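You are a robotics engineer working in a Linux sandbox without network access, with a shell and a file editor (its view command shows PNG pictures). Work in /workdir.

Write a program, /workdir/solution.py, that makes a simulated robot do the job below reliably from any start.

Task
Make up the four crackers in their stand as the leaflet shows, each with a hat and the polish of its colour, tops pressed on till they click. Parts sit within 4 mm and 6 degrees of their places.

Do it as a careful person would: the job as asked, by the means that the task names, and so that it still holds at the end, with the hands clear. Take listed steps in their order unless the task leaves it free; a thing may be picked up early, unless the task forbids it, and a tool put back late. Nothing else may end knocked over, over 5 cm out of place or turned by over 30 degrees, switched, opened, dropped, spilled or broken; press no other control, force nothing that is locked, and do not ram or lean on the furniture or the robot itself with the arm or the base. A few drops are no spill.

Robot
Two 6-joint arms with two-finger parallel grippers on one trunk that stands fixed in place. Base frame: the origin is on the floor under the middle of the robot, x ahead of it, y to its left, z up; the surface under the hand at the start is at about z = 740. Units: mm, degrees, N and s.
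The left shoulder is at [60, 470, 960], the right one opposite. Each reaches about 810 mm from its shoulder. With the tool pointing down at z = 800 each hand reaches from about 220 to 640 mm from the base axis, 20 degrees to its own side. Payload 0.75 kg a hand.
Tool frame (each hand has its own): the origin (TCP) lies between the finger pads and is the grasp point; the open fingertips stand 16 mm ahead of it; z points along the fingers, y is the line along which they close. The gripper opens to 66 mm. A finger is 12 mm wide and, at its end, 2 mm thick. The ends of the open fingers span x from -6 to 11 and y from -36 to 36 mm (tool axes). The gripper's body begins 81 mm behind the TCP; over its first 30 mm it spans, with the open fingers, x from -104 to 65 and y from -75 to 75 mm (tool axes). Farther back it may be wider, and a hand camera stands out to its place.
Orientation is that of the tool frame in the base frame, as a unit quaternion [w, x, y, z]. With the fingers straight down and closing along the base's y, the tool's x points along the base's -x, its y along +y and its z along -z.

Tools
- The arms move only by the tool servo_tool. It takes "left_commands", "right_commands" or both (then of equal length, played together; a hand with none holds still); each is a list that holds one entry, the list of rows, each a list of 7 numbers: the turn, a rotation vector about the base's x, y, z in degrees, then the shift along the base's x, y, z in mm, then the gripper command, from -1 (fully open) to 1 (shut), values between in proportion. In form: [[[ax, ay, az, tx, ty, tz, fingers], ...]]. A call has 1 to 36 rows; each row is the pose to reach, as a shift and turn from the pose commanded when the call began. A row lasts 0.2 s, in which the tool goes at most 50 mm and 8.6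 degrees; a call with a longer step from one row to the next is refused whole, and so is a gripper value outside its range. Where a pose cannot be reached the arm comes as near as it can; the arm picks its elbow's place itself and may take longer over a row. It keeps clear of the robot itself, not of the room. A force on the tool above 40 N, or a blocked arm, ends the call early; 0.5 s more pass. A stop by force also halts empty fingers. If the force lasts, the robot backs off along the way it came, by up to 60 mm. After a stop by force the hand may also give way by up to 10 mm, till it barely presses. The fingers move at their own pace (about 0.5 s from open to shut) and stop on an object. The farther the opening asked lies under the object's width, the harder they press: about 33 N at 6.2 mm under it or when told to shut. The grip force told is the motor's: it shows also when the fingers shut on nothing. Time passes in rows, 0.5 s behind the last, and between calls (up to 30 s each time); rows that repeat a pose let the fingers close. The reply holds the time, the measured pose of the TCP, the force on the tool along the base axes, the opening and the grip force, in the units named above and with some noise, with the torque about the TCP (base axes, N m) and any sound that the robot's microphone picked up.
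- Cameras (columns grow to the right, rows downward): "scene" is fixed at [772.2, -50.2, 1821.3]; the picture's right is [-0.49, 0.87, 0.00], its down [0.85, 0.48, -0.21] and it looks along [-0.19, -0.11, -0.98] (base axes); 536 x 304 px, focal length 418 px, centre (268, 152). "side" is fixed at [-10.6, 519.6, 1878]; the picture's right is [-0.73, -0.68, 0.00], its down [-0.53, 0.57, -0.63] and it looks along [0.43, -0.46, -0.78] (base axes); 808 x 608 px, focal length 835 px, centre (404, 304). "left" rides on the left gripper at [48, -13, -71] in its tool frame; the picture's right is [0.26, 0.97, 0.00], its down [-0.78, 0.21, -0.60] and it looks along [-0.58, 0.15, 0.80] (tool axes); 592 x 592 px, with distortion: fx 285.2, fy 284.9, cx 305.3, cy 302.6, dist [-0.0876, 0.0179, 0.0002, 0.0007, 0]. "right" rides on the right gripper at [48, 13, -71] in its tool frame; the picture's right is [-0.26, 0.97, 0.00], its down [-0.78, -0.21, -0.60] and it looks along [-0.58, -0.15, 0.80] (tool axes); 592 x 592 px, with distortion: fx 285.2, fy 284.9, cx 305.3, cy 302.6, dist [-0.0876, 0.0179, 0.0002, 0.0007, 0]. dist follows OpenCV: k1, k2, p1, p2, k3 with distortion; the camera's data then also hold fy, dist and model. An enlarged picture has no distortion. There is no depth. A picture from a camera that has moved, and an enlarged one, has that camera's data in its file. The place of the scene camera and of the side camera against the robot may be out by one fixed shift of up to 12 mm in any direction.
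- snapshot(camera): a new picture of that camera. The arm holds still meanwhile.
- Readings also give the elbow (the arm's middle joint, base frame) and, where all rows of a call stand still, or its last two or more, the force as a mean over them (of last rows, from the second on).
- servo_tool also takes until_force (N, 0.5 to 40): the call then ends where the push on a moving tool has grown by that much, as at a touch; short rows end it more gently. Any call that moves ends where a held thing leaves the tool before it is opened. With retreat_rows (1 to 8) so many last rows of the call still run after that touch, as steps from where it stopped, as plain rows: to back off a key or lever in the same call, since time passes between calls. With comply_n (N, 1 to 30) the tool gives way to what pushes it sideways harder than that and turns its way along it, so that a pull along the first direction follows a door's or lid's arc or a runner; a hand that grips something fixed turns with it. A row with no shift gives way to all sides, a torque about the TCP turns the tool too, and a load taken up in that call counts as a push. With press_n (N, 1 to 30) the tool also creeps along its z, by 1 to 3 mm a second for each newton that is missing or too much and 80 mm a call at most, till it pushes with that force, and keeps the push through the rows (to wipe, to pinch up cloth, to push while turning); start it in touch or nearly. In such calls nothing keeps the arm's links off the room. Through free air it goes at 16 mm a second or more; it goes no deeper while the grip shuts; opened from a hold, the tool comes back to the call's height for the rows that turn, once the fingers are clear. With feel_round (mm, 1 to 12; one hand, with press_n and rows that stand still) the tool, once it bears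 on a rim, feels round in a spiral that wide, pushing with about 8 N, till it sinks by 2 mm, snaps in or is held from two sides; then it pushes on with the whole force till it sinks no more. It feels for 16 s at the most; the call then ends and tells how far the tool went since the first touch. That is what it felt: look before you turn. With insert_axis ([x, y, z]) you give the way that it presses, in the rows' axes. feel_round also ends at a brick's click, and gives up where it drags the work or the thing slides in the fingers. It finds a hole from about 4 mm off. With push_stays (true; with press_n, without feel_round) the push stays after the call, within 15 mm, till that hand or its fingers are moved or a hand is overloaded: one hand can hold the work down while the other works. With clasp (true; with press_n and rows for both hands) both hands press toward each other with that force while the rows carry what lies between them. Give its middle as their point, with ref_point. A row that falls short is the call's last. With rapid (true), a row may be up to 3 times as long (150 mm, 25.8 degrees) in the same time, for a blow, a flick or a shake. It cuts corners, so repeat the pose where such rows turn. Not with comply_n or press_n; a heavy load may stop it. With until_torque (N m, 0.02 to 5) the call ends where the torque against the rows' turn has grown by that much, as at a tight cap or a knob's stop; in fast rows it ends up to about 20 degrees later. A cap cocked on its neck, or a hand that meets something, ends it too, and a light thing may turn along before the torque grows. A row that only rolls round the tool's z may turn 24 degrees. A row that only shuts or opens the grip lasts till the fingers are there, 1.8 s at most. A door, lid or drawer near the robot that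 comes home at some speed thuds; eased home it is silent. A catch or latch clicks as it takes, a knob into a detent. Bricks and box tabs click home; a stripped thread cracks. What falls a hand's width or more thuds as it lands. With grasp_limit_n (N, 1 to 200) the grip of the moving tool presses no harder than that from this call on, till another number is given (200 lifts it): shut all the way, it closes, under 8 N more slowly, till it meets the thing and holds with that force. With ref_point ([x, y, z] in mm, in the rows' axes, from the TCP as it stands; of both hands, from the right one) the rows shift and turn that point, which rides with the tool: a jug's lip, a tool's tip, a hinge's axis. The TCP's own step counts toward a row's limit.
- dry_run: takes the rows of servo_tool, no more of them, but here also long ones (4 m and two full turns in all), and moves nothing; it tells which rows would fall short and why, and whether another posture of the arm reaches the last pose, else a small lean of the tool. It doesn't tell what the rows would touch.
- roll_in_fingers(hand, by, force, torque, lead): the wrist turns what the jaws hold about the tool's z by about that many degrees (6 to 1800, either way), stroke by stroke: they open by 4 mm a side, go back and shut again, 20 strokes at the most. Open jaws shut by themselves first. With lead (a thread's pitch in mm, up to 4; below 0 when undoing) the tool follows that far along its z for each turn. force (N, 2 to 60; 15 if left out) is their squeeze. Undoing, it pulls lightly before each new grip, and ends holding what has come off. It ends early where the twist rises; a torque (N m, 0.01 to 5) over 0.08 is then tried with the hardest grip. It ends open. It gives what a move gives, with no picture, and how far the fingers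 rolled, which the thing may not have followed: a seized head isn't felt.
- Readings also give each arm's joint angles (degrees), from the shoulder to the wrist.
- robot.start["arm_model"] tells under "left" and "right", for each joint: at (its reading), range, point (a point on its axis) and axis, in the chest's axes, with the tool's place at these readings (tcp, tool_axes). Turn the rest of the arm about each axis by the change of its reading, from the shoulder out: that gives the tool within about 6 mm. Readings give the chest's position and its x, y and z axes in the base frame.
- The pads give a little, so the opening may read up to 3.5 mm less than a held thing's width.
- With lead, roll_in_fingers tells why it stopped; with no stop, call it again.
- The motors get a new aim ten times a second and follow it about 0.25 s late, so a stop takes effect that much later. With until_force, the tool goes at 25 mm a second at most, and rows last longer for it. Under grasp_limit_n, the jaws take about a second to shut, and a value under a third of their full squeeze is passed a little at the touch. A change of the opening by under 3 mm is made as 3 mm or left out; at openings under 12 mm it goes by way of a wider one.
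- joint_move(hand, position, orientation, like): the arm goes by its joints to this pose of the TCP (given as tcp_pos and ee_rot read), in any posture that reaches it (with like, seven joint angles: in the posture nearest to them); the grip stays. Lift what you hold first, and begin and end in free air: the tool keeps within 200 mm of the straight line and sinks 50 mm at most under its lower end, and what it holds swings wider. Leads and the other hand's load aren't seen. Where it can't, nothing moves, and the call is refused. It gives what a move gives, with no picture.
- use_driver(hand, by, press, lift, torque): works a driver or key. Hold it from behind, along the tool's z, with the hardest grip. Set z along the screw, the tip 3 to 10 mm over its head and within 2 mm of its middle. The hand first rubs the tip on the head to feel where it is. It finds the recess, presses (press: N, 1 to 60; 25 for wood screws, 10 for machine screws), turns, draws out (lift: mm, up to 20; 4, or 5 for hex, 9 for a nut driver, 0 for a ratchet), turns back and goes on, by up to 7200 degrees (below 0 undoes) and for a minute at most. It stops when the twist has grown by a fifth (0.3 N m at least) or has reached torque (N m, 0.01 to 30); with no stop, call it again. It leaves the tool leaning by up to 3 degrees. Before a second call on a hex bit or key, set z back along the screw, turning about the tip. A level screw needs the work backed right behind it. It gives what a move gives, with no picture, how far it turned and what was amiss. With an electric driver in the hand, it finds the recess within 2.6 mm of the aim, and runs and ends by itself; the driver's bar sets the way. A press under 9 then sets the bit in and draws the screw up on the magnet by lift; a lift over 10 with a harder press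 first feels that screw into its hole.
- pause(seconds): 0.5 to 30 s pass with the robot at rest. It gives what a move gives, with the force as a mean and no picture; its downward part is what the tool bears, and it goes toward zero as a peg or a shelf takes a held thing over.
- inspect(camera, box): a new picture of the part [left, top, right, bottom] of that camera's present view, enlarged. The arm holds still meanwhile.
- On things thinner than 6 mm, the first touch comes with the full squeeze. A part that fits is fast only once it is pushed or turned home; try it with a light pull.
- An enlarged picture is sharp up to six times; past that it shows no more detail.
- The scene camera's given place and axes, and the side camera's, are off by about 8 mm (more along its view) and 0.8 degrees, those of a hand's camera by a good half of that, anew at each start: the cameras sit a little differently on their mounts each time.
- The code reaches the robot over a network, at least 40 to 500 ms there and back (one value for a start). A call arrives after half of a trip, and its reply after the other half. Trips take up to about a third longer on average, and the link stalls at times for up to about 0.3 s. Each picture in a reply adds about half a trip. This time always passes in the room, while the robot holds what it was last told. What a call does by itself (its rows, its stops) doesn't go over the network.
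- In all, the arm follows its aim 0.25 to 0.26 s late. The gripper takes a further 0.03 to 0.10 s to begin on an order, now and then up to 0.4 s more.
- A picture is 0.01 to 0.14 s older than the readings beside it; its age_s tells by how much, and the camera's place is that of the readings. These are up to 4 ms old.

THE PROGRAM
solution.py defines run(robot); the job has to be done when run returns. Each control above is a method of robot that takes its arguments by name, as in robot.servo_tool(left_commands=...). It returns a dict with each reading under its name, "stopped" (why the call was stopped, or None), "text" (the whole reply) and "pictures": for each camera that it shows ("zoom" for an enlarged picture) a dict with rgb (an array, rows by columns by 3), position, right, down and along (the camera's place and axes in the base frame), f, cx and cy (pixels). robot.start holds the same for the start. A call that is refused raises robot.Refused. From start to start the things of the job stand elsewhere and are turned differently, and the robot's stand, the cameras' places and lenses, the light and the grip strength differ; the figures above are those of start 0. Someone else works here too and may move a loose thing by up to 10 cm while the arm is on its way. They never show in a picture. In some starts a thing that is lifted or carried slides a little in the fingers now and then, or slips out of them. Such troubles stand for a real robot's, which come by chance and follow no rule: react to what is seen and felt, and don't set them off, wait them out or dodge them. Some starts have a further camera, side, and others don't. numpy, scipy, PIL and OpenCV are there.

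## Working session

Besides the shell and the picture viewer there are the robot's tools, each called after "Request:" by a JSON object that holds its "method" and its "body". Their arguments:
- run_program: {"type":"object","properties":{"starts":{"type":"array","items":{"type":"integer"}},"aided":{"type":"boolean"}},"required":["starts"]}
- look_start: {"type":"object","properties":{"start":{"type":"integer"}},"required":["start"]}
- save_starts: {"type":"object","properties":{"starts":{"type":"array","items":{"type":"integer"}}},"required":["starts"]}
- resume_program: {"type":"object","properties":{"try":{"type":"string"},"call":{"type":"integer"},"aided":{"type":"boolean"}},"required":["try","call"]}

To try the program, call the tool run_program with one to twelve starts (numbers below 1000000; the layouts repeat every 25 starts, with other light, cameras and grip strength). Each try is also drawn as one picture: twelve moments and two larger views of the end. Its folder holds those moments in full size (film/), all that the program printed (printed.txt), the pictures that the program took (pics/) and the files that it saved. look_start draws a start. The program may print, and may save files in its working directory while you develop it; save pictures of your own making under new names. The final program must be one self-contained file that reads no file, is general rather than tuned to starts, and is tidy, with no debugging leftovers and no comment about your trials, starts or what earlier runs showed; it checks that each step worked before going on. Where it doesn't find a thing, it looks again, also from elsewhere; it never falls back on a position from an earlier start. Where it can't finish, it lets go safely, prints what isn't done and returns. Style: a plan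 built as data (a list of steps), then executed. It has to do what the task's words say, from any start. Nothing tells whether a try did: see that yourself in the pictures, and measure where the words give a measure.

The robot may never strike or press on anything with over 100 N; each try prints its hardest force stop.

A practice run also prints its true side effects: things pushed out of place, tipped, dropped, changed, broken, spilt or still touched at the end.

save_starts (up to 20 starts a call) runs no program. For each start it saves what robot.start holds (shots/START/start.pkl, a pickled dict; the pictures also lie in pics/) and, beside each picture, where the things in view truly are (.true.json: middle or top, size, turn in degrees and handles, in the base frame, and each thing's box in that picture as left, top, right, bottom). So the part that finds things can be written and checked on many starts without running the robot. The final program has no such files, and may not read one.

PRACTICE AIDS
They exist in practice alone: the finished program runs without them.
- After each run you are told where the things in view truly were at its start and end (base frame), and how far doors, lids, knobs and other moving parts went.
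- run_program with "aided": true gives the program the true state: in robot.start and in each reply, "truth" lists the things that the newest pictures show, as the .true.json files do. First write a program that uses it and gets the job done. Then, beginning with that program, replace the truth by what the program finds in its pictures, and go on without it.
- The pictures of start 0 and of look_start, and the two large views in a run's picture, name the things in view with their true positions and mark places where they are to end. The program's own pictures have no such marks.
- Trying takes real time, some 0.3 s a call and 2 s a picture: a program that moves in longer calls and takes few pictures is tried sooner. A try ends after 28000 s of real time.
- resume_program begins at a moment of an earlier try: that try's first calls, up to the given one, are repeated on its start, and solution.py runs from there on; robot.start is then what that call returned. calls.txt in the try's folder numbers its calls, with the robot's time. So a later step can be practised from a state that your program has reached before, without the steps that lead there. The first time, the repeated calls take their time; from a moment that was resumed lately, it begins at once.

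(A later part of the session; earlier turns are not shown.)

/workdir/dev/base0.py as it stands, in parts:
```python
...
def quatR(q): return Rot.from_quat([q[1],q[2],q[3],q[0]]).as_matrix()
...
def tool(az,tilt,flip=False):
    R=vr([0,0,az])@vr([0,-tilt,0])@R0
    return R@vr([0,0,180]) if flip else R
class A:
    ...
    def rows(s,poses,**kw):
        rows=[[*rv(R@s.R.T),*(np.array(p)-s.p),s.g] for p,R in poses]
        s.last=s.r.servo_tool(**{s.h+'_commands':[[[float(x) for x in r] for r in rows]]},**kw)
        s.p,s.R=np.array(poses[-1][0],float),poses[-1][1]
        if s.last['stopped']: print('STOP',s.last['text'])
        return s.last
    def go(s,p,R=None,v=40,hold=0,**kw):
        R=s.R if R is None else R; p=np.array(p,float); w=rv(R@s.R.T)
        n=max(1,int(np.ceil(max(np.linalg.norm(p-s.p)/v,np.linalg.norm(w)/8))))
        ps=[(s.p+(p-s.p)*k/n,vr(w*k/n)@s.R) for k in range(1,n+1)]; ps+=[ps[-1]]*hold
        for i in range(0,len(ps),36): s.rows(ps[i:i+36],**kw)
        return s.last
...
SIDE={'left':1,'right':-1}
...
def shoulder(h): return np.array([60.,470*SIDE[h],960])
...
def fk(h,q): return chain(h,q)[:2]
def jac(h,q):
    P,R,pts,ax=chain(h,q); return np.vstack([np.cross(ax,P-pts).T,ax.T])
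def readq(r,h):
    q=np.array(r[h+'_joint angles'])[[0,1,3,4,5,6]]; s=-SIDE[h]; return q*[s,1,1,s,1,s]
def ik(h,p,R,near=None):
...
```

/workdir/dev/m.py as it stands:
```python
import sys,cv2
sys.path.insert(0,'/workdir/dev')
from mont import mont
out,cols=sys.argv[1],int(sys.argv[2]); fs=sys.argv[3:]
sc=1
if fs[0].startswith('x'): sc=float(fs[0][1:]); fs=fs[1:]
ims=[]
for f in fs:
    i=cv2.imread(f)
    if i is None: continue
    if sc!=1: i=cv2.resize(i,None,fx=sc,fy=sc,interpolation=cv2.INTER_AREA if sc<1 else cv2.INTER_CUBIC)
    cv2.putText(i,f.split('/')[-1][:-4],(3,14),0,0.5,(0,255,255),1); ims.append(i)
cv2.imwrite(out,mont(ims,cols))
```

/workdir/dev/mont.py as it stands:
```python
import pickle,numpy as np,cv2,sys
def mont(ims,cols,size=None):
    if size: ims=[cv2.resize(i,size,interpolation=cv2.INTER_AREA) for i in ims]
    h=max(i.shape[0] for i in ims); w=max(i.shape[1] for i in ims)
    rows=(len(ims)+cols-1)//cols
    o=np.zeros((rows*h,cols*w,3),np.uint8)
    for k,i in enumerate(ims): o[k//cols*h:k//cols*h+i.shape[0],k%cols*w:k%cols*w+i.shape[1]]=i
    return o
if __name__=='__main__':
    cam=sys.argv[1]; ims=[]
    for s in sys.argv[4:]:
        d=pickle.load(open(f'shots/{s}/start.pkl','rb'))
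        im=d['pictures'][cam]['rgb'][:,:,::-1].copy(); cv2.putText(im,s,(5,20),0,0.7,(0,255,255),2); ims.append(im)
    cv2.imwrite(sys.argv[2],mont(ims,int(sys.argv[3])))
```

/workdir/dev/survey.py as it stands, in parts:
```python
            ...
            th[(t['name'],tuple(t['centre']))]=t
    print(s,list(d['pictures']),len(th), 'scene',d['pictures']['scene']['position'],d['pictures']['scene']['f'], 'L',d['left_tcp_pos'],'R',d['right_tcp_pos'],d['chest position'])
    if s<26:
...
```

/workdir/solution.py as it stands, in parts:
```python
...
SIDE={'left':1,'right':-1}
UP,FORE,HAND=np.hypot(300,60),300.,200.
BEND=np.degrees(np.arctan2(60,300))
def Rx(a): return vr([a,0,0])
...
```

```bash
cd /workdir; sed -i 's/np.hypot(300,60)/np.hypot(300,59.55)/; s/np.arctan2(60,300)/np.arctan2(59.55,300)/' dev/base0.py; cat > /tmp/t.py <<'E'
import sys; sys.path.insert(0,'/workdir/dev')
from base0 import *
np.set_printoptions(precision=2)
for s in (0,3):
  L=pickle.load(open(f'/workdir/runs/006_start{s}/log.pkl','rb'))
  for hh in SIDE:
    D=[];T=[];E=[]
    for h,tag,qc,r in L:
        if h!=hh: continue
        qc=qc+[0,.083,-.083,0,0,0]
        q=ik(h,r[h+'_tcp_pos'],quatR(r[h+'_ee_rot']),qc); qr=readq(r,h); E.append(q-qr)
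        J=jac(h,q); J[:3]/=1000; tau=J.T@np.r_[r[h+'_force'],r[h+'_moment']]
        if tag=='start': q0=qc
        D.append(qc-q);T.append(tau)
        if s==0 and hh=='right' and tag!='start': print(tag,'%.2f %.2f'%((qc-q0)[tag],((q+qr)/2-q0)[tag]),qc-q,tau)
    D=np.array(D);T=np.array(T)
    print(s,hh,'ik-read',np.mean(E,0),np.std(E,0))
    for j in range(6):
        c=np.polyfit(D[:,j],T[:,j],1); print(j,'kp Nm/rad %.1f off %.2f deg  res %.2f range'%(-c[0]*57.3,-c[1]/c[0],np.std(T[:,j]-np.polyval(c,D[:,j]))),D[:,j].min().round(2),D[:,j].max().round(2))
E
python3 /tmp/t.py
```

```text
0 left ik-read [ 0.   -0.04  0.    0.   -0.01 -0.04] [0.04 0.04 0.05 0.07 0.06 0.09]
0 kp Nm/rad 14.4 off -0.80 deg  res 0.20 range -1.23 -0.34
1 kp Nm/rad 10.2 off 0.45 deg  res 0.34 range -1.09 1.42
2 kp Nm/rad 125.5 off 0.31 deg  res 0.52 range -0.32 1.01
3 kp Nm/rad 3.7 off 1.45 deg  res 0.09 range 1.04 1.94
4 kp Nm/rad 4.6 off -2.37 deg  res 0.37 range -1.94 -0.51
5 kp Nm/rad 1.1 off -1.55 deg  res 0.02 range -2.18 -0.66
0 0.40 0.02 [ 0.37  0.51 -0.77 -0.97 -0.27  1.11] [-0.15 -0.11  0.81 -0.    0.56  0.01]
0 0.79 0.41 [ 0.38  0.26 -0.74 -1.23 -0.    1.42] [ 0.3  -0.04  0.91  0.01  0.6  -0.03]
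0 1.20 0.89 [ 0.33  0.27 -0.7  -1.16 -0.02  1.15] [-0.11  0.24  1.27 -0.03  0.75 -0.02]
0 0.90 0.70 [ 0.2   0.24 -0.69 -2.18  0.07  2.34] [0.55 0.36 1.24 0.08 0.71 0.  ]
0 0.60 0.54 [ 0.02  0.19 -0.61 -1.15  0.36  1.35] [ 0.29 -0.7  -0.23  0.04  0.06 -0.  ]
0 0.30 0.21 [ 0.09  0.2  -0.57 -1.32  0.26  1.58] [-0.11 -0.24  0.44 -0.02  0.29 -0.01]
0 0.00 0.00 [-0.    0.17 -0.57 -1.23  0.28  1.21] [ 0.02 -0.14  0.52  0.07  0.34  0.06]
0 -0.40 -0.52 [ 0.15  0.17 -0.56 -1.75  0.31  1.66] [ 0.25  0.3   0.5   0.01  0.2  -0.02]
0 -0.79 -0.71 [-0.07  0.15 -0.57 -0.86  0.32  1.02] [-0.25 -0.03  0.55 -0.07  0.3  -0.04]
0 -1.20 -1.21 [ 0.03  0.09 -0.48 -1.06  0.3   1.2 ] [ 0.28  0.33  0.5   0.02  0.21 -0.03]
0 -0.90 -1.09 [ 0.19  0.1  -0.49 -0.77  0.15  0.7 ] [0.15 0.03 0.75 0.06 0.36 0.03]
0 -0.60 -0.90 [ 0.31  0.04 -0.36 -1.1  -0.02  1.14] [-0.62  0.04  0.72 -0.09  0.33  0.  ]
0 -0.30 -0.52 [ 0.25  0.07 -0.43 -0.84  0.07  0.72] [0.04 0.11 1.06 0.05 0.5  0.03]
0 0.00 -0.41 [ 0.43  0.05 -0.42 -1.39  0.21  1.37] [-0.23 -0.41 -0.14 -0.04  0.07  0.  ]
0 0.40 0.22 [ 0.17  0.06 -0.48 -0.49  0.37  0.7 ] [-0.13  0.08  1.14  0.01  0.57  0.01]
0 0.00 0.02 [-0.03  0.07 -0.47 -0.85  0.37  1.16] [ 0.08  0.58  1.46  0.02  0.68 -0.  ]
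1 0.99 0.81 [-0.02  0.22 -0.37 -0.61  0.24  0.56] [ 0.41 -0.53  0.1   0.03  0.2  -0.02]
1 1.98 1.71 [ 0.    0.31 -0.33 -0.81  0.22  0.78] [ 0.5  -0.31  0.15  0.08  0.1   0.  ]
1 3.00 2.53 [-0.05  0.5  -0.31 -0.57  0.23  0.6 ] [-0.33 -0.46 -0.5  -0.03 -0.14  0.01]
1 2.25 2.54 [ 0.03 -0.27 -0.33 -1.27  0.22  1.2 ] [ 0.09  0.35  0.06 -0.   -0.02 -0.01]
1 1.50 2.54 [ 0.06 -1.03 -0.33 -0.91  0.18  1.08] [-0.15  0.53  0.31  0.02  0.02  0.04]
1 0.75 2.53 [ 0.04 -1.75 -0.39 -1.38  0.25  1.41] [ 0.12  0.61 -0.41  0.02 -0.31 -0.  ]
1 0.00 1.89 [ 0.   -1.83 -0.47 -0.68  0.35  0.77] [-0.05  0.95 -0.14  0.03 -0.27  0.04]
1 -0.99 0.94 [ 0.05 -1.92 -0.35 -0.97  0.23  1.12] [ 0.03 -0.02 -0.79 -0.01 -0.44 -0.  ]
1 -1.98 -0.16 [ 0.02 -1.82 -0.44 -0.92  0.38  1.02] [ 0.16  1.05  0.09  0.01 -0.14 -0.01]
1 -3.00 -1.06 [ 0.05 -1.94 -0.36 -0.99  0.13  1.16] [ 0.02  0.77 -0.09  0.01 -0.13  0.  ]
1 -2.25 -1.08 [ 0.09 -1.15 -0.36 -1.59  0.17  1.4 ] [-0.09 -0.27 -0.33 -0.02 -0.13 -0.  ]
1 -1.50 -1.08 [ 0.1  -0.39 -0.31 -1.48  0.14  1.47] [-0.13  0.84  1.39  0.01  0.6   0.02]
1 -0.75 -0.77 [ 0.23  0.04 -0.32 -1.98  0.34  1.95] [-0.43  0.19  0.57 -0.03  0.38  0.02]
1 0.00 0.03 [ 0.23 -0.02 -0.27 -1.17  0.4   1.3 ] [-0.08 -0.13  0.45 -0.03  0.27 -0.01]
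1 0.99 1.17 [ 0.26 -0.19 -0.12 -1.54  0.18  1.63] [ 0.47 -0.46  0.3   0.06  0.23 -0.01]
1 0.00 1.20 [ 0.28 -1.16 -0.28 -1.36  0.4   1.64] [-0.23  0.13 -0.08 -0.   -0.05  0.02]
2 0.83 0.75 [ 0.3  -1.14  0.04 -1.45  0.39  1.56] [ 0.44  0.26 -0.06  0.06 -0.09 -0.01]
2 1.65 1.33 [ 0.24 -1.06  0.21 -1.43  0.51  1.33] [ 0.52 -0.35 -1.01  0.04 -0.55 -0.02]
2 2.50 2.35 [ 0.29 -1.09  0.12 -1.51  0.32  1.47] [-0.77  0.19 -0.67 -0.15 -0.41 -0.03]
2 1.88 2.36 [ 0.23 -1.1  -0.52 -0.95  0.15  0.97] [0.1  1.18 1.45 0.03 0.58 0.  ]
2 1.25 2.08 [ 0.11 -1.07 -0.88 -0.51  0.26  0.44] [-0.6   0.99  1.15 -0.05  0.53  0.01]
2 0.62 1.13 [ 0.07 -1.11 -0.5  -0.1   0.    0.02] [ 0.32  0.61  0.84  0.01  0.32 -0.04]
2 0.00 0.70 [ 0.08 -1.13 -0.68 -1.55  0.08  1.54] [-0.13  0.45  0.48 -0.    0.18  0.  ]
2 -0.83 0.28 [ 0.12 -1.07 -1.16 -1.65  0.3   1.69] [0.45 0.62 0.53 0.07 0.28 0.01]
2 -1.65 -0.95 [ 0.08 -1.05 -0.72 -1.49  0.38  1.52] [-0.14  0.13  0.4  -0.02  0.14 -0.01]
2 -2.50 -1.75 [ 0.07 -1.07 -0.79 -1.42  0.29  1.4 ] [ 0.22  0.74  1.14  0.01  0.47 -0.03]
2 -1.88 -1.74 [ 0.12 -1.01 -0.17 -1.42  0.31  1.69] [ 0.81 -0.59 -1.07  0.12 -0.48  0.02]
2 -1.25 -1.36 [ 0.12 -1.03  0.1  -1.73  0.22  1.75] [ 0.05 -0.33 -0.96 -0.01 -0.47 -0.01]
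2 -0.62 -0.87 [ 0.09 -1.    0.23 -1.66  0.05  1.63] [-0.06  0.02 -0.91 -0.01 -0.61 -0.01]
2 0.00 -0.33 [ 0.11 -0.99  0.28 -1.16  0.18  1.36] [ 0.08 -0.03 -0.86  0.03 -0.52  0.03]
2 0.83 0.86 [ 0.13 -0.93 -0.08 -1.18  0.15  1.43] [-0.49  0.09 -0.82 -0.12 -0.42 -0.05]
2 0.00 0.56 [ 0.11 -0.99 -0.6  -0.97  0.02  1.4 ] [0.28 0.66 1.02 0.06 0.45 0.01]
3 1.32 2.21 [ 0.14 -0.96 -0.53 -0.96  0.02  1.42] [-0.13  0.85  0.87 -0.04  0.35 -0.01]
3 2.64 3.57 [ 0.1  -0.95 -0.51 -0.85  0.07  1.02] [-0.18  1.17  1.27 -0.07  0.53 -0.04]
3 4.00 5.17 [ 0.11 -0.95 -0.39 -1.1  -0.14  1.24] [0.07 0.13 0.33 0.01 0.2  0.01]
3 3.00 3.81 [ 0.13 -0.93 -0.4  -0.77  0.19  0.41] [-0.36  0.42  0.73 -0.03  0.3   0.03]
3 2.00 3.09 [ 0.1  -0.9  -0.29 -1.13  0.03  0.77] [-0.09  0.39  0.24  0.02  0.06  0.03]
3 1.00 2.40 [ 0.08 -0.89 -0.36 -1.35  0.18  0.92] [ 0.06  0.11 -0.33  0.04 -0.2   0.02]
3 0.00 1.24 [ 0.08 -0.87 -0.27 -1.12 -0.02  1.  ] [-0.37  0.43  0.36  0.    0.14  0.05]
3 -1.32 -0.05 [ 0.05 -0.89 -0.24 -1.17  0.05  0.8 ] [-0.29  0.24  0.06  0.01  0.07  0.04]
3 -2.64 -1.42 [ 0.1  -0.9  -0.17 -1.25  0.02  1.18] [-0.22  0.27  0.35 -0.    0.14  0.01]
3 -4.00 -2.86 [ 0.13 -0.85 -0.19 -1.23  0.02  1.32] [0.14 0.25 0.28 0.06 0.18 0.02]
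3 -3.00 -2.66 [ 0.05 -0.85 -0.2  -0.33  0.11  0.7 ] [-0.41 -0.14  0.26 -0.06  0.16 -0.01]
3 -2.00 -1.10 [ 0.14 -0.87 -0.23 -0.95  0.25  0.98] [-0.02 -0.2  -0.57 -0.02 -0.26 -0.01]
3 -1.00 0.02 [ 0.1  -0.87 -0.22 -0.89  0.16  0.9 ] [ 0.27 -0.62 -1.01  0.07 -0.4   0.04]
3 0.00 0.90 [ 0.14 -0.8  -0.32 -0.94  0.19  1.33] [ 0.12 -0.35 -0.89  0.01 -0.43  0.  ]
3 1.32 2.14 [ 0.08 -0.82 -0.28 -0.7   0.11  0.94] [ 0.45  0.32  0.45  0.03  0.17 -0.03]
3 0.00 1.97 [ 0.14 -0.79 -0.38 -2.    0.36  1.87] [ 0.2   0.11 -0.57  0.06 -0.26  0.04]
4 0.99 0.27 [ 0.17 -0.84 -0.28 -1.6   0.73  1.69] [0.51 0.5  0.46 0.09 0.11 0.02]
4 1.98 1.49 [ 0.26 -0.79 -0.43 -1.84  0.57  2.02] [ 0.06  0.04 -0.16 -0.03 -0.18 -0.03]
4 3.00 2.10 [ 0.26 -0.81 -0.4  -0.57  0.97  0.7 ] [ 0.64  0.16 -0.47  0.12 -0.41  0.03]
4 2.25 2.01 [ 0.27 -0.81 -0.42 -1.86  0.21  2.  ] [-0.07  0.06 -0.16  0.01 -0.09  0.02]
4 1.50 1.74 [ 0.28 -0.77 -0.47 -1.58 -0.2   1.94] [0.16 0.59 0.18 0.04 0.08 0.  ]
4 0.75 0.91 [ 0.24 -0.75 -0.51 -1.86 -0.1   2.04] [-0.16  0.2   0.28 -0.02  0.21 -0.  ]
4 0.00 0.19 [ 0.28 -0.77 -0.44 -1.62 -0.2   1.94] [ 0.09 -0.03  0.22  0.08  0.21  0.06]
4 -0.99 -0.63 [ 0.27 -0.77 -0.41 -1.51 -0.34  1.91] [-0.22  0.5   0.92 -0.02  0.52  0.01]
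4 -1.98 -1.98 [ 0.26 -0.72 -0.33 -1.16  0.06  1.47] [-0.66 -0.53 -0.38 -0.1  -0.04 -0.  ]
4 -3.00 -2.72 [ 0.31 -0.74 -0.22 -1.23 -0.29  1.37] [-0.58  0.32  0.68 -0.01  0.41  0.05]
4 -2.25 -2.79 [ 0.26 -0.71 -0.28 -0.94  0.61  0.96] [ 0.46  0.53  0.47  0.01  0.09 -0.04]
4 -1.50 -2.40 [ 0.24 -0.73 -0.27 -0.8   0.98  0.82] [-0.13 -0.35 -0.54 -0.04 -0.31 -0.03]
4 -0.75 -1.28 [ 0.22 -0.68 -0.33 -0.75  0.59  0.69] [-0.07  0.38  0.32 -0.02  0.06 -0.01]
4 0.00 -0.96 [ 0.24 -0.72 -0.32 -0.81  0.99  0.87] [-0.03 -0.48 -0.66  0.01 -0.36  0.02]
4 0.99 -0.06 [ 0.26 -0.72 -0.4  -1.04  1.08  1.02] [ 0.02 -0.01 -0.71 -0.04 -0.46 -0.03]
4 0.00 0.00 [ 0.16 -0.7  -0.46 -0.35  0.08  0.41] [ 0.31 -0.13 -0.16  0.06 -0.01  0.01]
5 1.32 0.39 [ 0.12 -0.68 -0.52 -0.37  0.56  0.84] [ 0.05 -0.32 -0.7  -0.04 -0.27 -0.04]
5 2.64 1.10 [ 0.12 -0.72 -0.41 -1.05  0.39  1.53] [ 0.03 -0.35 -0.7  -0.02 -0.29 -0.03]
5 4.00 3.39 [ 0.1  -0.69 -0.46 -0.42  0.5   0.52] [0.06 0.39 0.43 0.04 0.19 0.03]
5 3.00 2.02 [ 0.09 -0.74 -0.26 -0.74  0.02  0.86] [-0.11  0.36  0.33 -0.02  0.13 -0.01]
5 2.00 1.52 [ 0.13 -0.69 -0.39 -0.64  0.43  0.46] [-0.39 -0.64 -0.68 -0.05 -0.18  0.  ]
5 1.00 0.44 [ 0.08 -0.68 -0.45 -0.45  0.52  0.41] [-0.13  0.36  0.07 -0.04 -0.08 -0.02]
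5 0.00 -1.25 [ 0.13 -0.68 -0.38 -1.07  0.16  1.3 ] [-0.25  0.52  0.65 -0.06  0.2  -0.02]
5 -1.32 -2.52 [ 0.08 -0.61 -0.56 -1.02  0.16  1.13] [-0.3   0.6   1.03 -0.03  0.44  0.  ]
5 -2.64 -4.10 [ 0.11 -0.63 -0.42 -1.54  0.02  1.36] [ 0.58  0.34  0.69  0.03  0.38 -0.06]
5 -4.00 -5.28 [ 0.16 -0.65 -0.37 -1.39  0.25  1.35] [-0.53 -0.17 -0.41 -0.06 -0.12  0.02]
5 -3.00 -4.63 [ 0.15 -0.64 -0.43 -1.64  0.39  1.65] [-0.35  0.14  0.21 -0.06  0.11 -0.01]
5 -2.00 -3.41 [ 0.15 -0.63 -0.45 -1.16  0.42  1.42] [-0.59 -0.32 -0.73 -0.06 -0.29  0.02]
5 -1.00 -2.32 [ 0.12 -0.61 -0.5  -0.83  0.46  1.24] [-0.13  0.65  0.14 -0.06  0.05 -0.04]
5 0.00 -0.63 [ 0.1  -0.68 -0.37 -0.45  0.33  0.56] [-0.42  0.   -0.55 -0.06 -0.22 -0.01]
5 1.32 0.50 [ 0.1  -0.64 -0.48 -0.92  0.56  0.72] [-0.27 -0.24 -0.61 -0.02 -0.26  0.02]
5 0.00 -0.74 [ 0.12 -0.65 -0.42 -1.03  0.45  0.77] [0.17 0.32 0.32 0.06 0.06 0.03]
0 right ik-read [-0.   -0.05  0.06 -0.01 -0.06  0.05] [0.04 0.04 0.06 0.14 0.09 0.15]
0 kp Nm/rad 11.5 off 0.10 deg  res 0.32 range -0.07 0.43
1 kp Nm/rad 17.5 off -0.15 deg  res 0.39 range -1.94 0.73
2 kp Nm/rad 90.8 off -0.29 deg  res 0.55 range -1.16 0.28
3 kp Nm/rad 0.8 off -0.99 deg  res 0.05 range -2.18 -0.1
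4 kp Nm/rad 32.6 off 0.36 deg  res 0.29 range -0.56 1.08
5 kp Nm/rad 0.0 off 5.78 deg  res 0.03 range 0.02 2.34
3 left ik-read [-0.   -0.04  0.   -0.02 -0.01 -0.06] [0.04 0.04 0.05 0.06 0.06 0.08]
0 kp Nm/rad 19.3 off -0.78 deg  res 0.21 range -0.88 -0.19
1 kp Nm/rad 22.1 off 0.37 deg  res 0.30 range -1.32 1.11
2 kp Nm/rad 56.4 off 0.97 deg  res 0.50 range 0.24 1.47
3 kp Nm/rad 5.2 off 1.54 deg  res 0.10 range 0.98 2.19
4 kp Nm/rad 21.9 off -2.06 deg  res 0.26 range -2.33 -1.33
5 kp Nm/rad -0.1 off -2.20 deg  res 0.02 range -2.06 -0.68
3 right ik-read [-0.01 -0.06  0.05 -0.02 -0.04  0.07] [0.03 0.04 0.07 0.16 0.08 0.17]
0 kp Nm/rad 21.3 off 0.34 deg  res 0.27 range -0.04 0.49
1 kp Nm/rad 34.8 off -0.33 deg  res 0.41 range -2.26 0.47
2 kp Nm/rad 85.4 off -0.34 deg  res 0.58 range -1.17 0.04
3 kp Nm/rad 0.5 off -1.06 deg  res 0.04 range -2.65 -0.18
4 kp Nm/rad 41.7 off 0.44 deg  res 0.27 range -0.41 0.78
5 kp Nm/rad -0.2 off 3.69 deg  res 0.03 range 0.22 2.78
```

```bash
cd /workdir
cat dev/base0.py > solution.py; cat >> solution.py <<'E'
def run(robot):
    log=[]; rng=np.random.default_rng(int(abs(robot.start['left_tcp_pos'][0])*10))
    arms={h:A(robot,h) for h in SIDE}
    def park(h): arms[h].go([330,SIDE[h]*560,1050],tool(SIDE[h]*15,10))
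    def snap(h,tag):
        r=robot.snapshot(camera=h); log.append((h,tag,arms[h].p.copy(),arms[h].R.copy(),r))
    for h in SIDE: arms[h].go(arms[h].p+[0,0,1060-arms[h].p[2]])
    for h in SIDE: park(h)
    log.append(('scene','',0,0,robot.snapshot(camera='scene')))
    for h in SIDE:
        a=arms[h]; n=0
        while n<16:
            p=np.array([rng.uniform(300,590),SIDE[h]*rng.uniform(-60,330),rng.uniform(905,960)])
            S=shoulder(h); az=np.degrees(np.arctan2(p[1]-S[1],p[0]-S[0])); tilt=rng.uniform(-15,45)
            R=tool(az+rng.uniform(-50,50)*(1 if tilt>15 else 2),tilt)
            q=ik(h,p,R)
            if q is None or q[1]>62 or q[2]<30 or q[4]<15 or q[4]>120 or abs(q[3])>80 or abs(q[5])>150: continue
            q0=ik(h,a.p,a.R); m=int(np.abs(q-q0).max()/4)+2
            ps=[fk(h,q0+(q-q0)*k/m) for k in range(1,m+1)]
            if min(x[0][2] for x in ps)<900 or max(x[0][0] for x in ps)>620: continue
            try:
                for i in range(0,len(ps),36): a.rows(ps[i:i+36])
            except robot.Refused as e: print('refused',e); continue
            robot.pause(seconds=0.5)
            n+=1; snap(h,'pose')
        a.go(a.p+[0,0,80]); park(h)
    pickle.dump(log,open('log.pkl','wb'))
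E
```

```text
(no output)
```

Request:
{"method": "run_program", "body": {"starts": [0,11]}}

```text
start 0: the program ran to its end; ended at 242 s after 106 calls; force stops 0; side effects: none; picture: runs/007_start0/film.png
truly, at the start (base frame, mm): cracker stand middle [653.0, -80.0, 757.0], turned 91.0 degrees; red cracker base middle [499.0, -271.0, 791.0], turned 93.0 degrees; rolled paper hat middle [541.0, -13.0, 764.0], turned -7.0 degrees; red nail polish middle [535.0, 175.0, 773.0], turned -16.0 degrees; green cracker base middle [639.0, 174.0, 791.0], turned -54.0 degrees; rolled paper hat middle [479.0, -17.0, 764.0], turned 17.0 degrees; green nail polish middle [612.0, -420.0, 773.0], turned 81.0 degrees; gold cracker base middle [708.0, -387.0, 791.0], turned 33.0 degrees; rolled paper hat middle [402.0, -360.0, 764.0], turned -85.0 degrees; gold nail polish middle [621.0, -377.0, 773.0], turned 167.0 degrees; blue cracker base middle [367.0, -11.0, 791.0], turned 173.0 degrees; rolled paper hat middle [483.0, -484.0, 764.0], turned -157.0 degrees; blue nail polish middle [635.0, -312.0, 773.0], turned -41.0 degrees; red cracker top middle [570.0, 271.0, 764.0], turned -19.0 degrees; green cracker top middle [407.0, -180.0, 764.0], turned -121.0 degrees; gold cracker top middle [416.0, 157.0, 764.0], turned 124.0 degrees
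truly, at the end (base frame, mm): cracker stand middle [653.0, -80.0, 757.0], turned 91.0 degrees; red cracker base middle [499.0, -271.0, 791.0], turned 93.0 degrees; rolled paper hat middle [541.0, -13.0, 764.0], turned -7.0 degrees; red nail polish middle [535.0, 175.0, 773.0], turned -16.0 degrees; green cracker base middle [639.0, 174.0, 791.0], turned -54.0 degrees; rolled paper hat middle [479.0, -17.0, 764.0], turned 17.0 degrees; green nail polish middle [612.0, -420.0, 773.0], turned 81.0 degrees; gold cracker base middle [708.0, -387.0, 791.0], turned 33.0 degrees; rolled paper hat middle [402.0, -360.0, 764.0], turned -85.0 degrees; gold nail polish middle [621.0, -377.0, 773.0], turned 167.0 degrees; blue cracker base middle [367.0, -11.0, 791.0], turned 173.0 degrees; rolled paper hat middle [483.0, -484.0, 764.0], turned -157.0 degrees; blue nail polish middle [635.0, -312.0, 773.0], turned -41.0 degrees; red cracker top middle [570.0, 271.0, 764.0], turned -19.0 degrees; green cracker top middle [407.0, -180.0, 764.0], turned -121.0 degrees; gold cracker top middle [416.0, 157.0, 764.0], turned 124.0 degrees

start 11: the program ran to its end; ended at 249 s after 108 calls; force stops 0; side effects: none; picture: runs/007_start11/film.png
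truly, at the start (base frame, mm): cracker stand middle [618.0, -83.0, 757.0], turned -111.0 degrees; red cracker base middle [463.0, -195.0, 791.0], turned 58.0 degrees; rolled paper hat middle [415.0, 98.0, 764.0], turned 88.0 degrees; red nail polish middle [472.0, 88.0, 773.0], turned 68.0 degrees; green cracker base middle [551.0, 217.0, 791.0], turned 94.0 degrees; rolled paper hat middle [653.0, 209.0, 764.0], turned -12.0 degrees; green nail polish middle [609.0, 158.0, 773.0], turned -88.0 degrees; gold cracker base middle [649.0, -305.0, 791.0], turned 64.0 degrees; rolled paper hat middle [360.0, -271.0, 764.0], turned -43.0 degrees; gold nail polish middle [437.0, -279.0, 773.0], turned 121.0 degrees; blue cracker base middle [434.0, 15.0, 791.0], turned -97.0 degrees; rolled paper hat middle [646.0, -391.0, 764.0], turned -81.0 degrees; blue nail polish middle [547.0, 139.0, 773.0], turned 167.0 degrees; red cracker top middle [439.0, 359.0, 764.0], turned 110.0 degrees; green cracker top middle [512.0, -472.0, 764.0], turned 12.0 degrees; gold cracker top middle [402.0, 200.0, 764.0], turned -109.0 degrees
truly, at the end (base frame, mm): cracker stand middle [618.0, -83.0, 757.0], turned -111.0 degrees; red cracker base middle [463.0, -195.0, 791.0], turned 58.0 degrees; rolled paper hat middle [415.0, 98.0, 764.0], turned 88.0 degrees; red nail polish middle [472.0, 88.0, 773.0], turned 68.0 degrees; green cracker base middle [551.0, 217.0, 791.0], turned 94.0 degrees; rolled paper hat middle [653.0, 209.0, 764.0], turned -12.0 degrees; green nail polish middle [609.0, 158.0, 773.0], turned -88.0 degrees; gold cracker base middle [649.0, -305.0, 791.0], turned 64.0 degrees; rolled paper hat middle [360.0, -271.0, 764.0], turned -43.0 degrees; gold nail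 polish middle [437.0, -279.0, 773.0], turned 121.0 degrees; blue cracker base middle [434.0, 15.0, 791.0], turned -97.0 degrees; rolled paper hat middle [646.0, -391.0, 764.0], turned -81.0 degrees; blue nail polish middle [547.0, 139.0, 773.0], turned 167.0 degrees; red cracker top middle [439.0, 359.0, 764.0], turned 110.0 degrees; green cracker top middle [512.0, -472.0, 764.0], turned 12.0 degrees; gold cracker top middle [402.0, 200.0, 764.0], turned -109.0 degrees
```

```bash
cd /workdir; ls runs/007_start0/pics | head -8; python3 dev/m.py dev/m1.png 4 x0.7 $(ls runs/007_start0/pics/*_left.png | sed -n 2,7p) $(ls runs/007_start0/pics/*_right.png | sed -n 2,7p)
```

```text
000_left.json
000_left.png
000_right.json
000_right.png
000_scene.json
000_scene.png
000_side.json
000_side.png
```

View /workdir/dev/m1.png

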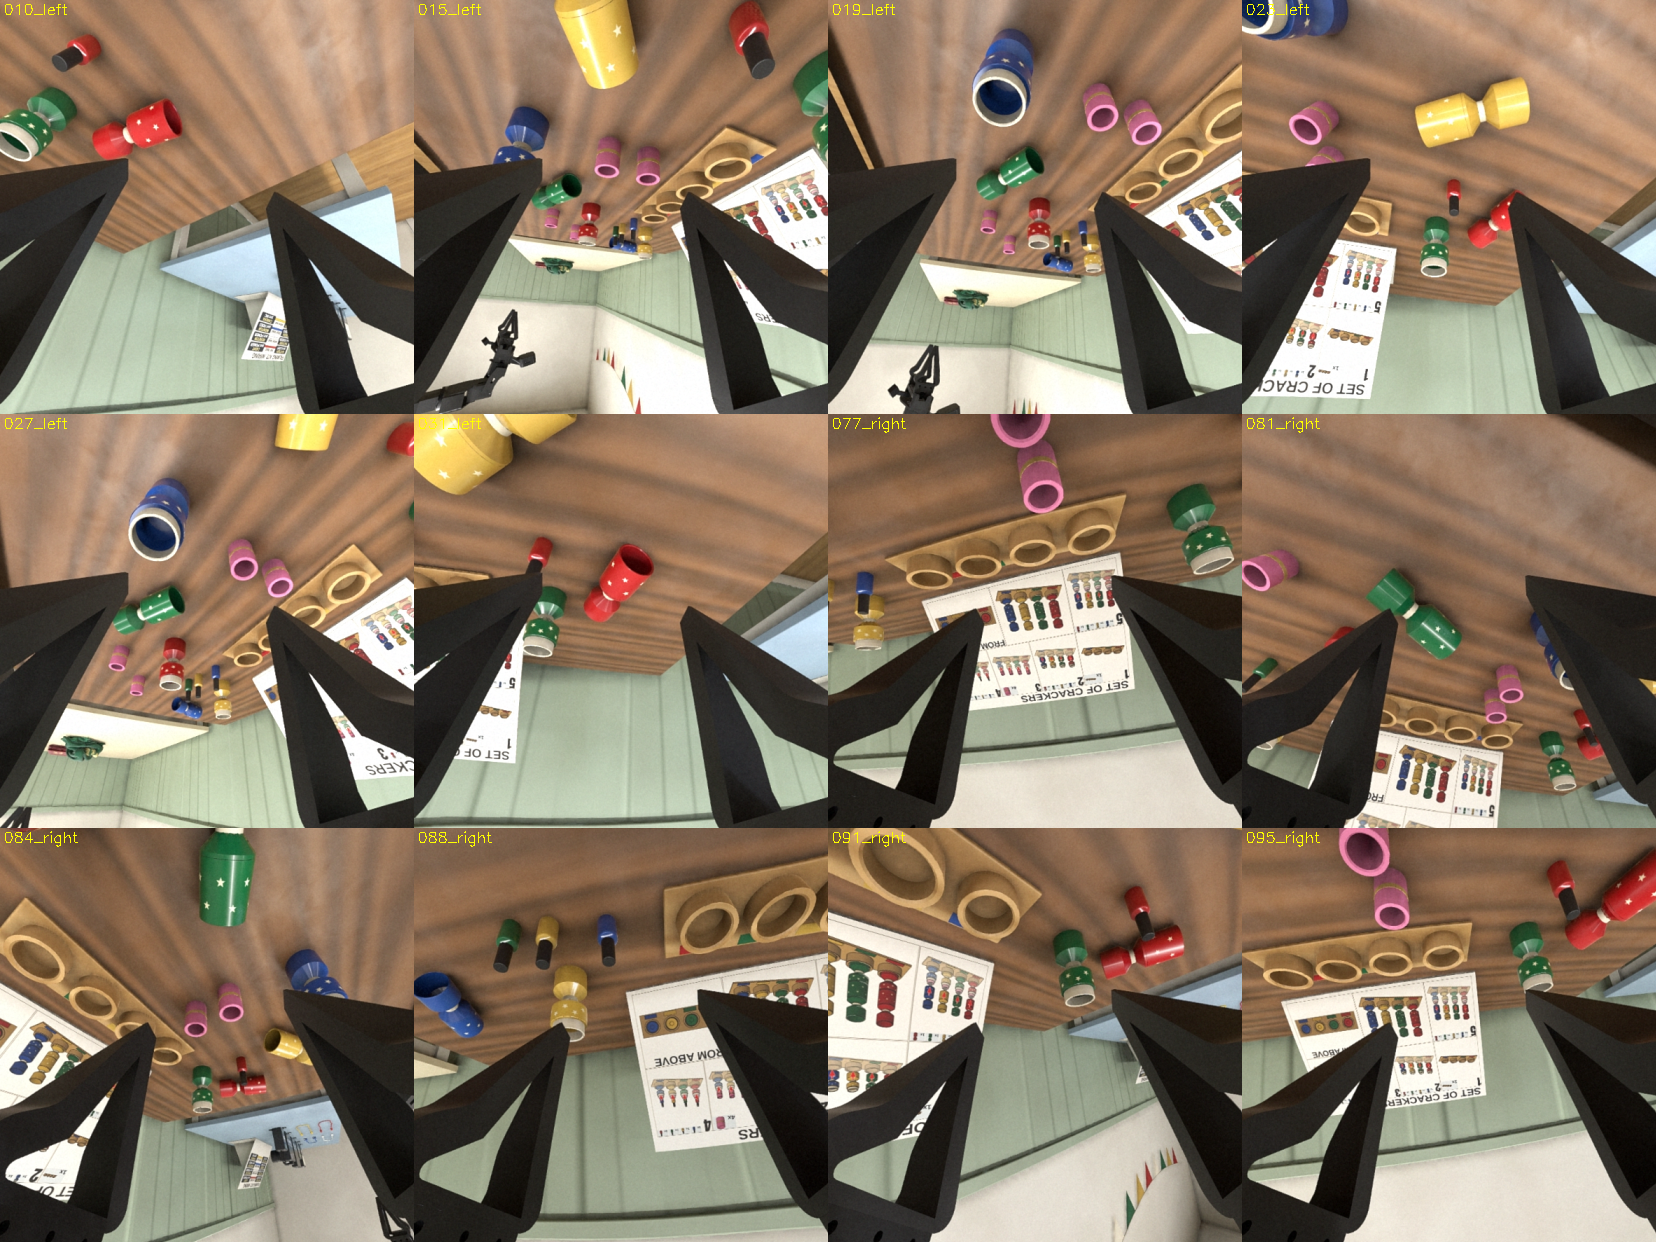

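```bash
mkdir -p /workdir/src; cd /workdir; cat > src/a_math.py <<'E'
import itertools
from dataclasses import dataclass, field

import cv2
import numpy as np
from scipy.spatial.transform import Rotation

# ---------------------------------------------------------------------------- geometry

X, Y, Z = np.eye(3)


def unit(v):
    return v / np.maximum(np.linalg.norm(v, axis=-1, keepdims=True), 1e-9)


def length(v):
    return float(np.linalg.norm(v))


def turn(vector):
    """The rotation matrix of a rotation vector in degrees."""
    return cv2.Rodrigues(np.radians(np.asarray(vector, float)))[0]


def turn_of(matrix):
    """The rotation vector, in degrees, of a rotation matrix."""
    return Rotation.from_matrix(matrix).as_rotvec(degrees=True)


def angle_between(a, b):
    return float(np.degrees(np.arctan2(length(np.cross(a, b)), np.dot(a, b))))


def swing(a, b):
    """The shortest rotation that takes direction a to direction b."""
    return turn(unit(np.cross(a, b)) * angle_between(a, b))


def heading(degrees):
    return np.array([np.cos(np.radians(degrees)), np.sin(np.radians(degrees)), 0.0])


def bearing(v):
    return float(np.degrees(np.arctan2(v[1], v[0])))


class Pose:
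    """A rigid motion: rotation matrix R and position p."""

    def __init__(self, R=None, p=(0, 0, 0)):
        self.R = np.eye(3) if R is None else np.asarray(R, float)
        self.p = np.asarray(p, float)

    def __matmul__(self, other):
        return Pose(self.R @ other.R, self.R @ other.p + self.p)

    def __call__(self, points):
        return np.asarray(points, float) @ self.R.T + self.p

    @property
    def inv(self):
        return Pose(self.R.T, -self.R.T @ self.p)

    @property
    def axis(self):
        return self.R[:, 2]

    def shifted(self, by):
        return Pose(self.R, self.p + by)

    def nudged(self, twist):
        """Shifted by twist[:3] and turned about its own origin by twist[3:]."""
        return Pose(turn(twist[3:]) @ self.R, self.p + twist[:3])

    def twist_to(self, other):
        return np.r_[other.p - self.p, turn_of(other.R @ self.R.T)]
E
cat > dev/vis0.py <<'E'
exec(open('/workdir/src/a_math.py').read())
import json,pickle,glob
np.set_printoptions(precision=2,suppress=True,linewidth=200)
class Lathe:
    def __init__(s,profile,at=(0,0,0)):
        s.at=np.array(at,float); s.r=np.array([p[0] for p in profile],float); s.h=np.array([p[1] for p in profile],float); s.mat=[p[2] for p in profile]
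    def trace(s,eye,d):
        o=eye-s.at; best=np.full(len(d),np.inf); idx=np.full(len(d),-1)
        for i in range(len(s.r)-1):
            r0,r1,h0,h1=s.r[i],s.r[i+1],s.h[i],s.h[i+1]
            with np.errstate(all='ignore'):
                if abs(h1-h0)<1e-6:
                    t=(h0-o[2])/d[:,2]; r=np.hypot(o[0]+t*d[:,0],o[1]+t*d[:,1]); ts=[np.where((r>=min(r0,r1))&(r<=max(r0,r1)),t,np.inf)]
                else:
                    k=(r1-r0)/(h1-h0); ro=r0+k*(o[2]-h0)
                    a=d[:,0]**2+d[:,1]**2-(k*d[:,2])**2; b=o[0]*d[:,0]+o[1]*d[:,1]-ro*k*d[:,2]; c=o[0]**2+o[1]**2-ro**2
                    q=np.sqrt(b*b-a*c); ts=[]
                    for t in((-b-q)/a,(-b+q)/a):
                        h=o[2]+t*d[:,2]; ts.append(np.where((h>=min(h0,h1))&(h<=max(h0,h1)),t,np.inf))
            for t in ts:
                m=(t>0)&(t<best); best[m]=t[m]; idx[m]=i
        return best,idx
    def edges(s,eye,step):
        o=eye-s.at; P=[];T=[];I=[]
        for i,(r,h) in enumerate(zip(s.r,s.h)):
            if r<=0: continue
            n=max(12,int(6.28*r/step)); f=np.arange(n)*2*np.pi/n
            P.append(np.c_[r*np.cos(f),r*np.sin(f),np.full(n,h)]); T.append(np.c_[-np.sin(f),np.cos(f),np.zeros(n)]); I+= [i]*n
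        for i in range(len(s.r)-1):
            r0,r1,h0,h1=s.r[i],s.r[i+1],s.h[i],s.h[i+1]
            if h1-h0<3: continue
            c=(r0+(r1-r0)*(o[2]-h0)/(h1-h0))/np.hypot(o[0],o[1])
            if abs(c)>=1: continue
            n=max(2,int(np.hypot(h1-h0,r1-r0)/step)); u=(np.arange(n)+.5)/n
            for sg in(1,-1):
                f=np.arctan2(o[1],o[0])+sg*np.arccos(c); a=np.array([r0*np.cos(f),r0*np.sin(f),h0]); b=np.array([r1*np.cos(f),r1*np.sin(f),h1])
                P.append(a+u[:,None]*(b-a)); T.append(np.tile(unit(b-a),(n,1))); I+=[100+i]*n
        return np.vstack(P)+s.at,np.vstack(T),np.array(I)
class View:
    def __init__(s,p):
        s.rgb=p['rgb']; U,_,V=np.linalg.svd(np.array([p['right'],p['down'],p['along']],float).T); s.pose=Pose(U@V,p['position'])
        s.f=np.array([p['f'],p.get('fy',p['f'])]); s.c=np.array([p['cx'],p['cy']])-.5; s.dist=np.array(p.get('dist',np.zeros(5)),float)
    def pix(s,C):
        x=C[:,:2]/C[:,2:]; r2=(x*x).sum(1,keepdims=True); k1,k2,p1,p2,k3=s.dist; xy=x[:,:1]*x[:,1:]
        x=x*(1+r2*(k1+r2*(k2+r2*k3)))+np.c_[2*p1*xy+p2*(r2+2*x[:,:1]**2),p1*(r2+2*x[:,1:]**2)+2*p2*xy]
        return x*s.f+s.c
def load(png):
    p=json.load(open(png[:-4]+'.json')); p['rgb']=cv2.imread(png)[:,:,::-1].copy(); return View(p)
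def vis_edges(v,shape,pose,step):
    M=v.pose.inv@pose; eye=M.inv.p; P,T,I=shape.edges(eye,step); d=P-eye; L=np.linalg.norm(d,axis=1)
    t,_=shape.trace(eye,d/L[:,None]); ok=t>L-np.where(I>=100,3,.6)
    return P[ok],T[ok],I[ok]
def draw(v,shape,pose,im,sc=1,col=(0,255,255),step=1.5):
    P,T,I=vis_edges(v,shape,pose,step)
    for u in v.pix((v.pose.inv@pose)(P)):
        u=(u+.5)*sc-.5
        if 0<=u[0]<im.shape[1]-1 and 0<=u[1]<im.shape[0]-1: im[int(u[1]+.5),int(u[0]+.5)]=col
def measure(v,uv,n,rng,sig):
    k=np.arange(-rng-1,rng+1.1,1.); t=np.c_[-n[:,1],n[:,0]]; prof=0
    for o in(-1.5,0,1.5):
        g=(uv[:,None]+n[:,None]*k[None,:,None]+o*t[:,None]).astype(np.float32)
        prof=prof+cv2.remap(v.rgb.astype(np.float32),g[...,0],g[...,1],cv2.INTER_LINEAR,borderMode=cv2.BORDER_REPLICATE)/3
    G=np.linalg.norm(prof[:,2:]-prof[:,:-2],axis=2); k=k[1:-1]
    pk=np.zeros_like(G); pk[:,1:-1]=(G[:,1:-1]>=G[:,2:])&(G[:,1:-1]>=G[:,:-2])
    sc=pk*np.minimum(G,40)*np.exp(-.5*(k/sig)**2); j=np.clip(sc.argmax(1),1,len(k)-2); i=np.arange(len(j))
    a,b,c=G[i,j-1],G[i,j],G[i,j+1]; off=k[j]+np.clip(.5*(a-c)/np.minimum(a-2*b+c,-1e-6),-.5,.5)
    return off,np.where(sc.max(1)>0,b,0)
def upright(x,y,z=740): return Pose(None,[x,y,z])
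def lying(x,y,yaw,L=118):
    a=heading(yaw); return Pose(swing(Z,a),np.array([x,y,764])-a*L/2)
E
cat > dev/dims.py <<'E'
exec(open('/workdir/dev/vis0.py').read())
from scipy.optimize import least_squares
D=dict(R=24.,b1=30.,b2=43.,b3=51.,b4=64.,b5=90.,rn=11.,rc=21.,ri=18.5,ch=.01,hi=90.,t1=55.,t2=68.,t3=76.,t4=88.,tn=11.,ti=21.5,fi=22.5,
  hr=16.,hin=12.,hc=1.,h1=22.,h2=27.,pr=11.,p1=34.,p2=38.,pc=6.5,ps=8.)
def shapes(d):
    g=type('o',(),d)
    return dict(
    base=Lathe([(0,0,0),(g.R,0,0),(g.R,g.b1,0),(g.rn,g.b2,0),(g.rn,g.b3,0),(g.R,g.b4,0),(g.R,g.b5,0),(g.rc,g.b5,0),(g.rc,102,0),(g.ri,102,0),(g.ri,g.hi,0),(g.ri,64,0),(0,64,0)]),
    top=Lathe([(0,50,0),(g.ti,50,0),(g.ti,0,0),(g.R,0,0),(g.R,g.t1,0),(g.tn,g.t2,0),(g.tn,g.t3,0),(g.R,g.t4,0),(g.R,118,0),(g.fi,118,0),(g.fi,90,0),(0,90,0)]),
    hat=Lathe([(g.hin,0,0),(g.hr,0,0),(g.hr,g.h1,0),(g.hr,g.h2,0),(g.hr,48,0),(g.hin+g.hc,48,0),(g.hin,48-g.hc,0),(g.hin,0,0)]),
    polish=Lathe([(0,0,0),(g.pr,0,0),(g.pr,g.p1,0),(g.pc,g.p2,0),(g.pc,66,0),(0,66,0)]))
P0='/workdir/runs/004_start0/pics/'
# picture, kind, true pose, pixel of the top (or far) end centre
S=[('007','base',upright(639,174),(260,88)),('007','top',lying(570,271,-19),None),('007','top',lying(416,157,124),None),('007','polish',upright(535,175),(416,263)),('007','hat',upright(541,-13),(695,29)),
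('006','hat',upright(541,-13),(515,437)),('001','base',upright(708,-387),(774,230)),
('008','base',upright(367,-11),(250,352)),('009','top',lying(416,157,124),(480,238)),('012','base',upright(639,174),(204,507)),('012','polish',upright(535,175),(280,208)),
('014','top',lying(407,-180,-121),(72,212)),('016','base',upright(708,-387),(286,500)),('016','polish',upright(621,-377),(252,207)),('016','polish',upright(635,-312),(491,207)),('017','hat',upright(402,-360),(280,326)),('011','hat',upright(541,-13),(265,175))]
H=dict(base=102,top=118,hat=48,polish=66)
items=[]
for pic,k,pose,uv in S:
    v=load(P0+pic+'_zoom.png')
    if uv is not None:
        C=v.pose.inv(pose([[0,0,H[k]]]))[0]; want=np.r_[(np.array(uv)-v.c)/v.f,1]
        dR=v.pose.R@swing(C,want)@v.pose.R.T; pose=Pose(dR@pose.R,v.pose.p+dR@(pose.p-v.pose.p))
        if pic=='007' and k=='base': fix=dR
    else: pose=Pose(fix@pose.R,v.pose.p+fix@(pose.p-v.pose.p))
    items.append([v,k,pose,pic])
names=[n for n in D if n not in('R','ch','hr','pr','ps')]
for it,(rng,free) in enumerate([(25,0),(18,0),(12,0),(10,0),(8,1),(8,1),(6,1),(6,1),(4,1),(4,1),(3,1),(3,1)]):
    sh=shapes(D); Js=[];rs=[];ws=[]
    for m,(v,k,pose,pic) in enumerate(items):
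        M=v.pose.inv@pose; eye=M.inv.p
        Pa,Ta,Ia=sh[k].edges(eye,1.5); d=Pa-eye; L=np.linalg.norm(d,axis=1); t,_=sh[k].trace(eye,d/L[:,None]); ok=t>L-np.where(Ia>=100,3,.6)
        P,T,I=Pa[ok],Ta[ok],Ia[ok]; uv=v.pix(M(P)); t=unit(v.pix(M(P+.1*T))-uv); n=np.c_[t[:,1],-t[:,0]]
        off,g=measure(v,uv,n,rng,rng*.6); J=np.zeros((len(P),6*len(items)+len(names)))
        for j in range(6): J[:,6*m+j]=((v.pix((v.pose.inv@pose.nudged(np.eye(6)[j]*.01))(P))-uv)*n).sum(1)/.01
        if free:
            for j,nm in enumerate(names):
                s2=shapes({**D,nm:D[nm]+.01})[k]; dr=s2.r-sh[k].r; dh=s2.h-sh[k].h
                if not(dr.any() or dh.any()): continue
                i0=I%100; i1=np.where(I>=100,i0+1,i0); u=np.where(I>=100,(P[:,2]-sh[k].h[i0])/(sh[k].h[i1]-sh[k].h[i0]+1e-9),0)
                Q=P+np.c_[unit(P[:,:2])*(dr[i0]*(1-u)+dr[i1]*u)[:,None],dh[i0]*(1-u)+dh[i1]*u]
                J[:,6*len(items)+j]=((v.pix(M(Q))-uv)*n).sum(1)/.01
        w=np.clip(g/25,0,1)**2/(1+(off/(rng*.3))**2); Js.append(J); rs.append(off); ws.append(w)
    J=np.vstack(Js); r=np.concatenate(rs); w=np.concatenate(ws)
    x=np.linalg.solve(J.T@(J*w[:,None])+np.eye(J.shape[1])*.3,J.T@(w*r))
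    for m,i in enumerate(items): i[2]=i[2].nudged(x[6*m:6*m+6])
    for j,nm in enumerate(names): D[nm]+=x[6*len(items)+j]
    print(it,np.sqrt((w*r*r).sum()/w.sum()))
print({k:round(float(x),2) for k,x in D.items()})
sh=shapes(D); ims={}
for v,k,pose,pic in items:
    im=ims.setdefault(pic,v.rgb[:,:,::-1].copy()); draw(v,sh[k],pose,im,step=.7)
import sys; sys.path.insert(0,'/workdir/dev'); from mont import mont
cv2.imwrite('/workdir/dev/m1.png',mont([ims[k][:592,:592] for k in('008','009','012','014','016','017')],3))
cv2.imwrite('/workdir/dev/m2.png',ims['007'])
E
python3 dev/dims.py
```

```text
0 3.639889559958129
1 2.332230442534868
2 1.7258471442853485
3 1.5300512441735812
4 1.3126586487638765
5 0.9809489453659473
6 0.7605688346576424
7 0.7011881354003021
8 0.5778543184208493
9 0.5631767807984839
10 0.48982268085131053
11 0.4800236000746004
{'R': 24.0, 'b1': 31.61, 'b2': 44.82, 'b3': 52.25, 'b4': 63.19, 'b5': 88.78, 'rn': 11.32, 'rc': 20.75, 'ri': 18.26, 'ch': 0.01, 'hi': 88.3, 't1': 54.96, 't2': 66.83, 't3': 73.21, 't4': 85.93, 'tn': 11.3, 'ti': 22.39, 'fi': 22.78, 'hr': 16.0, 'hin': 11.68, 'hc': 1.13, 'h1': 21.31, 'h2': 26.35, 'pr': 11.0, 'p1': 31.58, 'p2': 35.4, 'pc': 7.07, 'ps': 8.0}
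```

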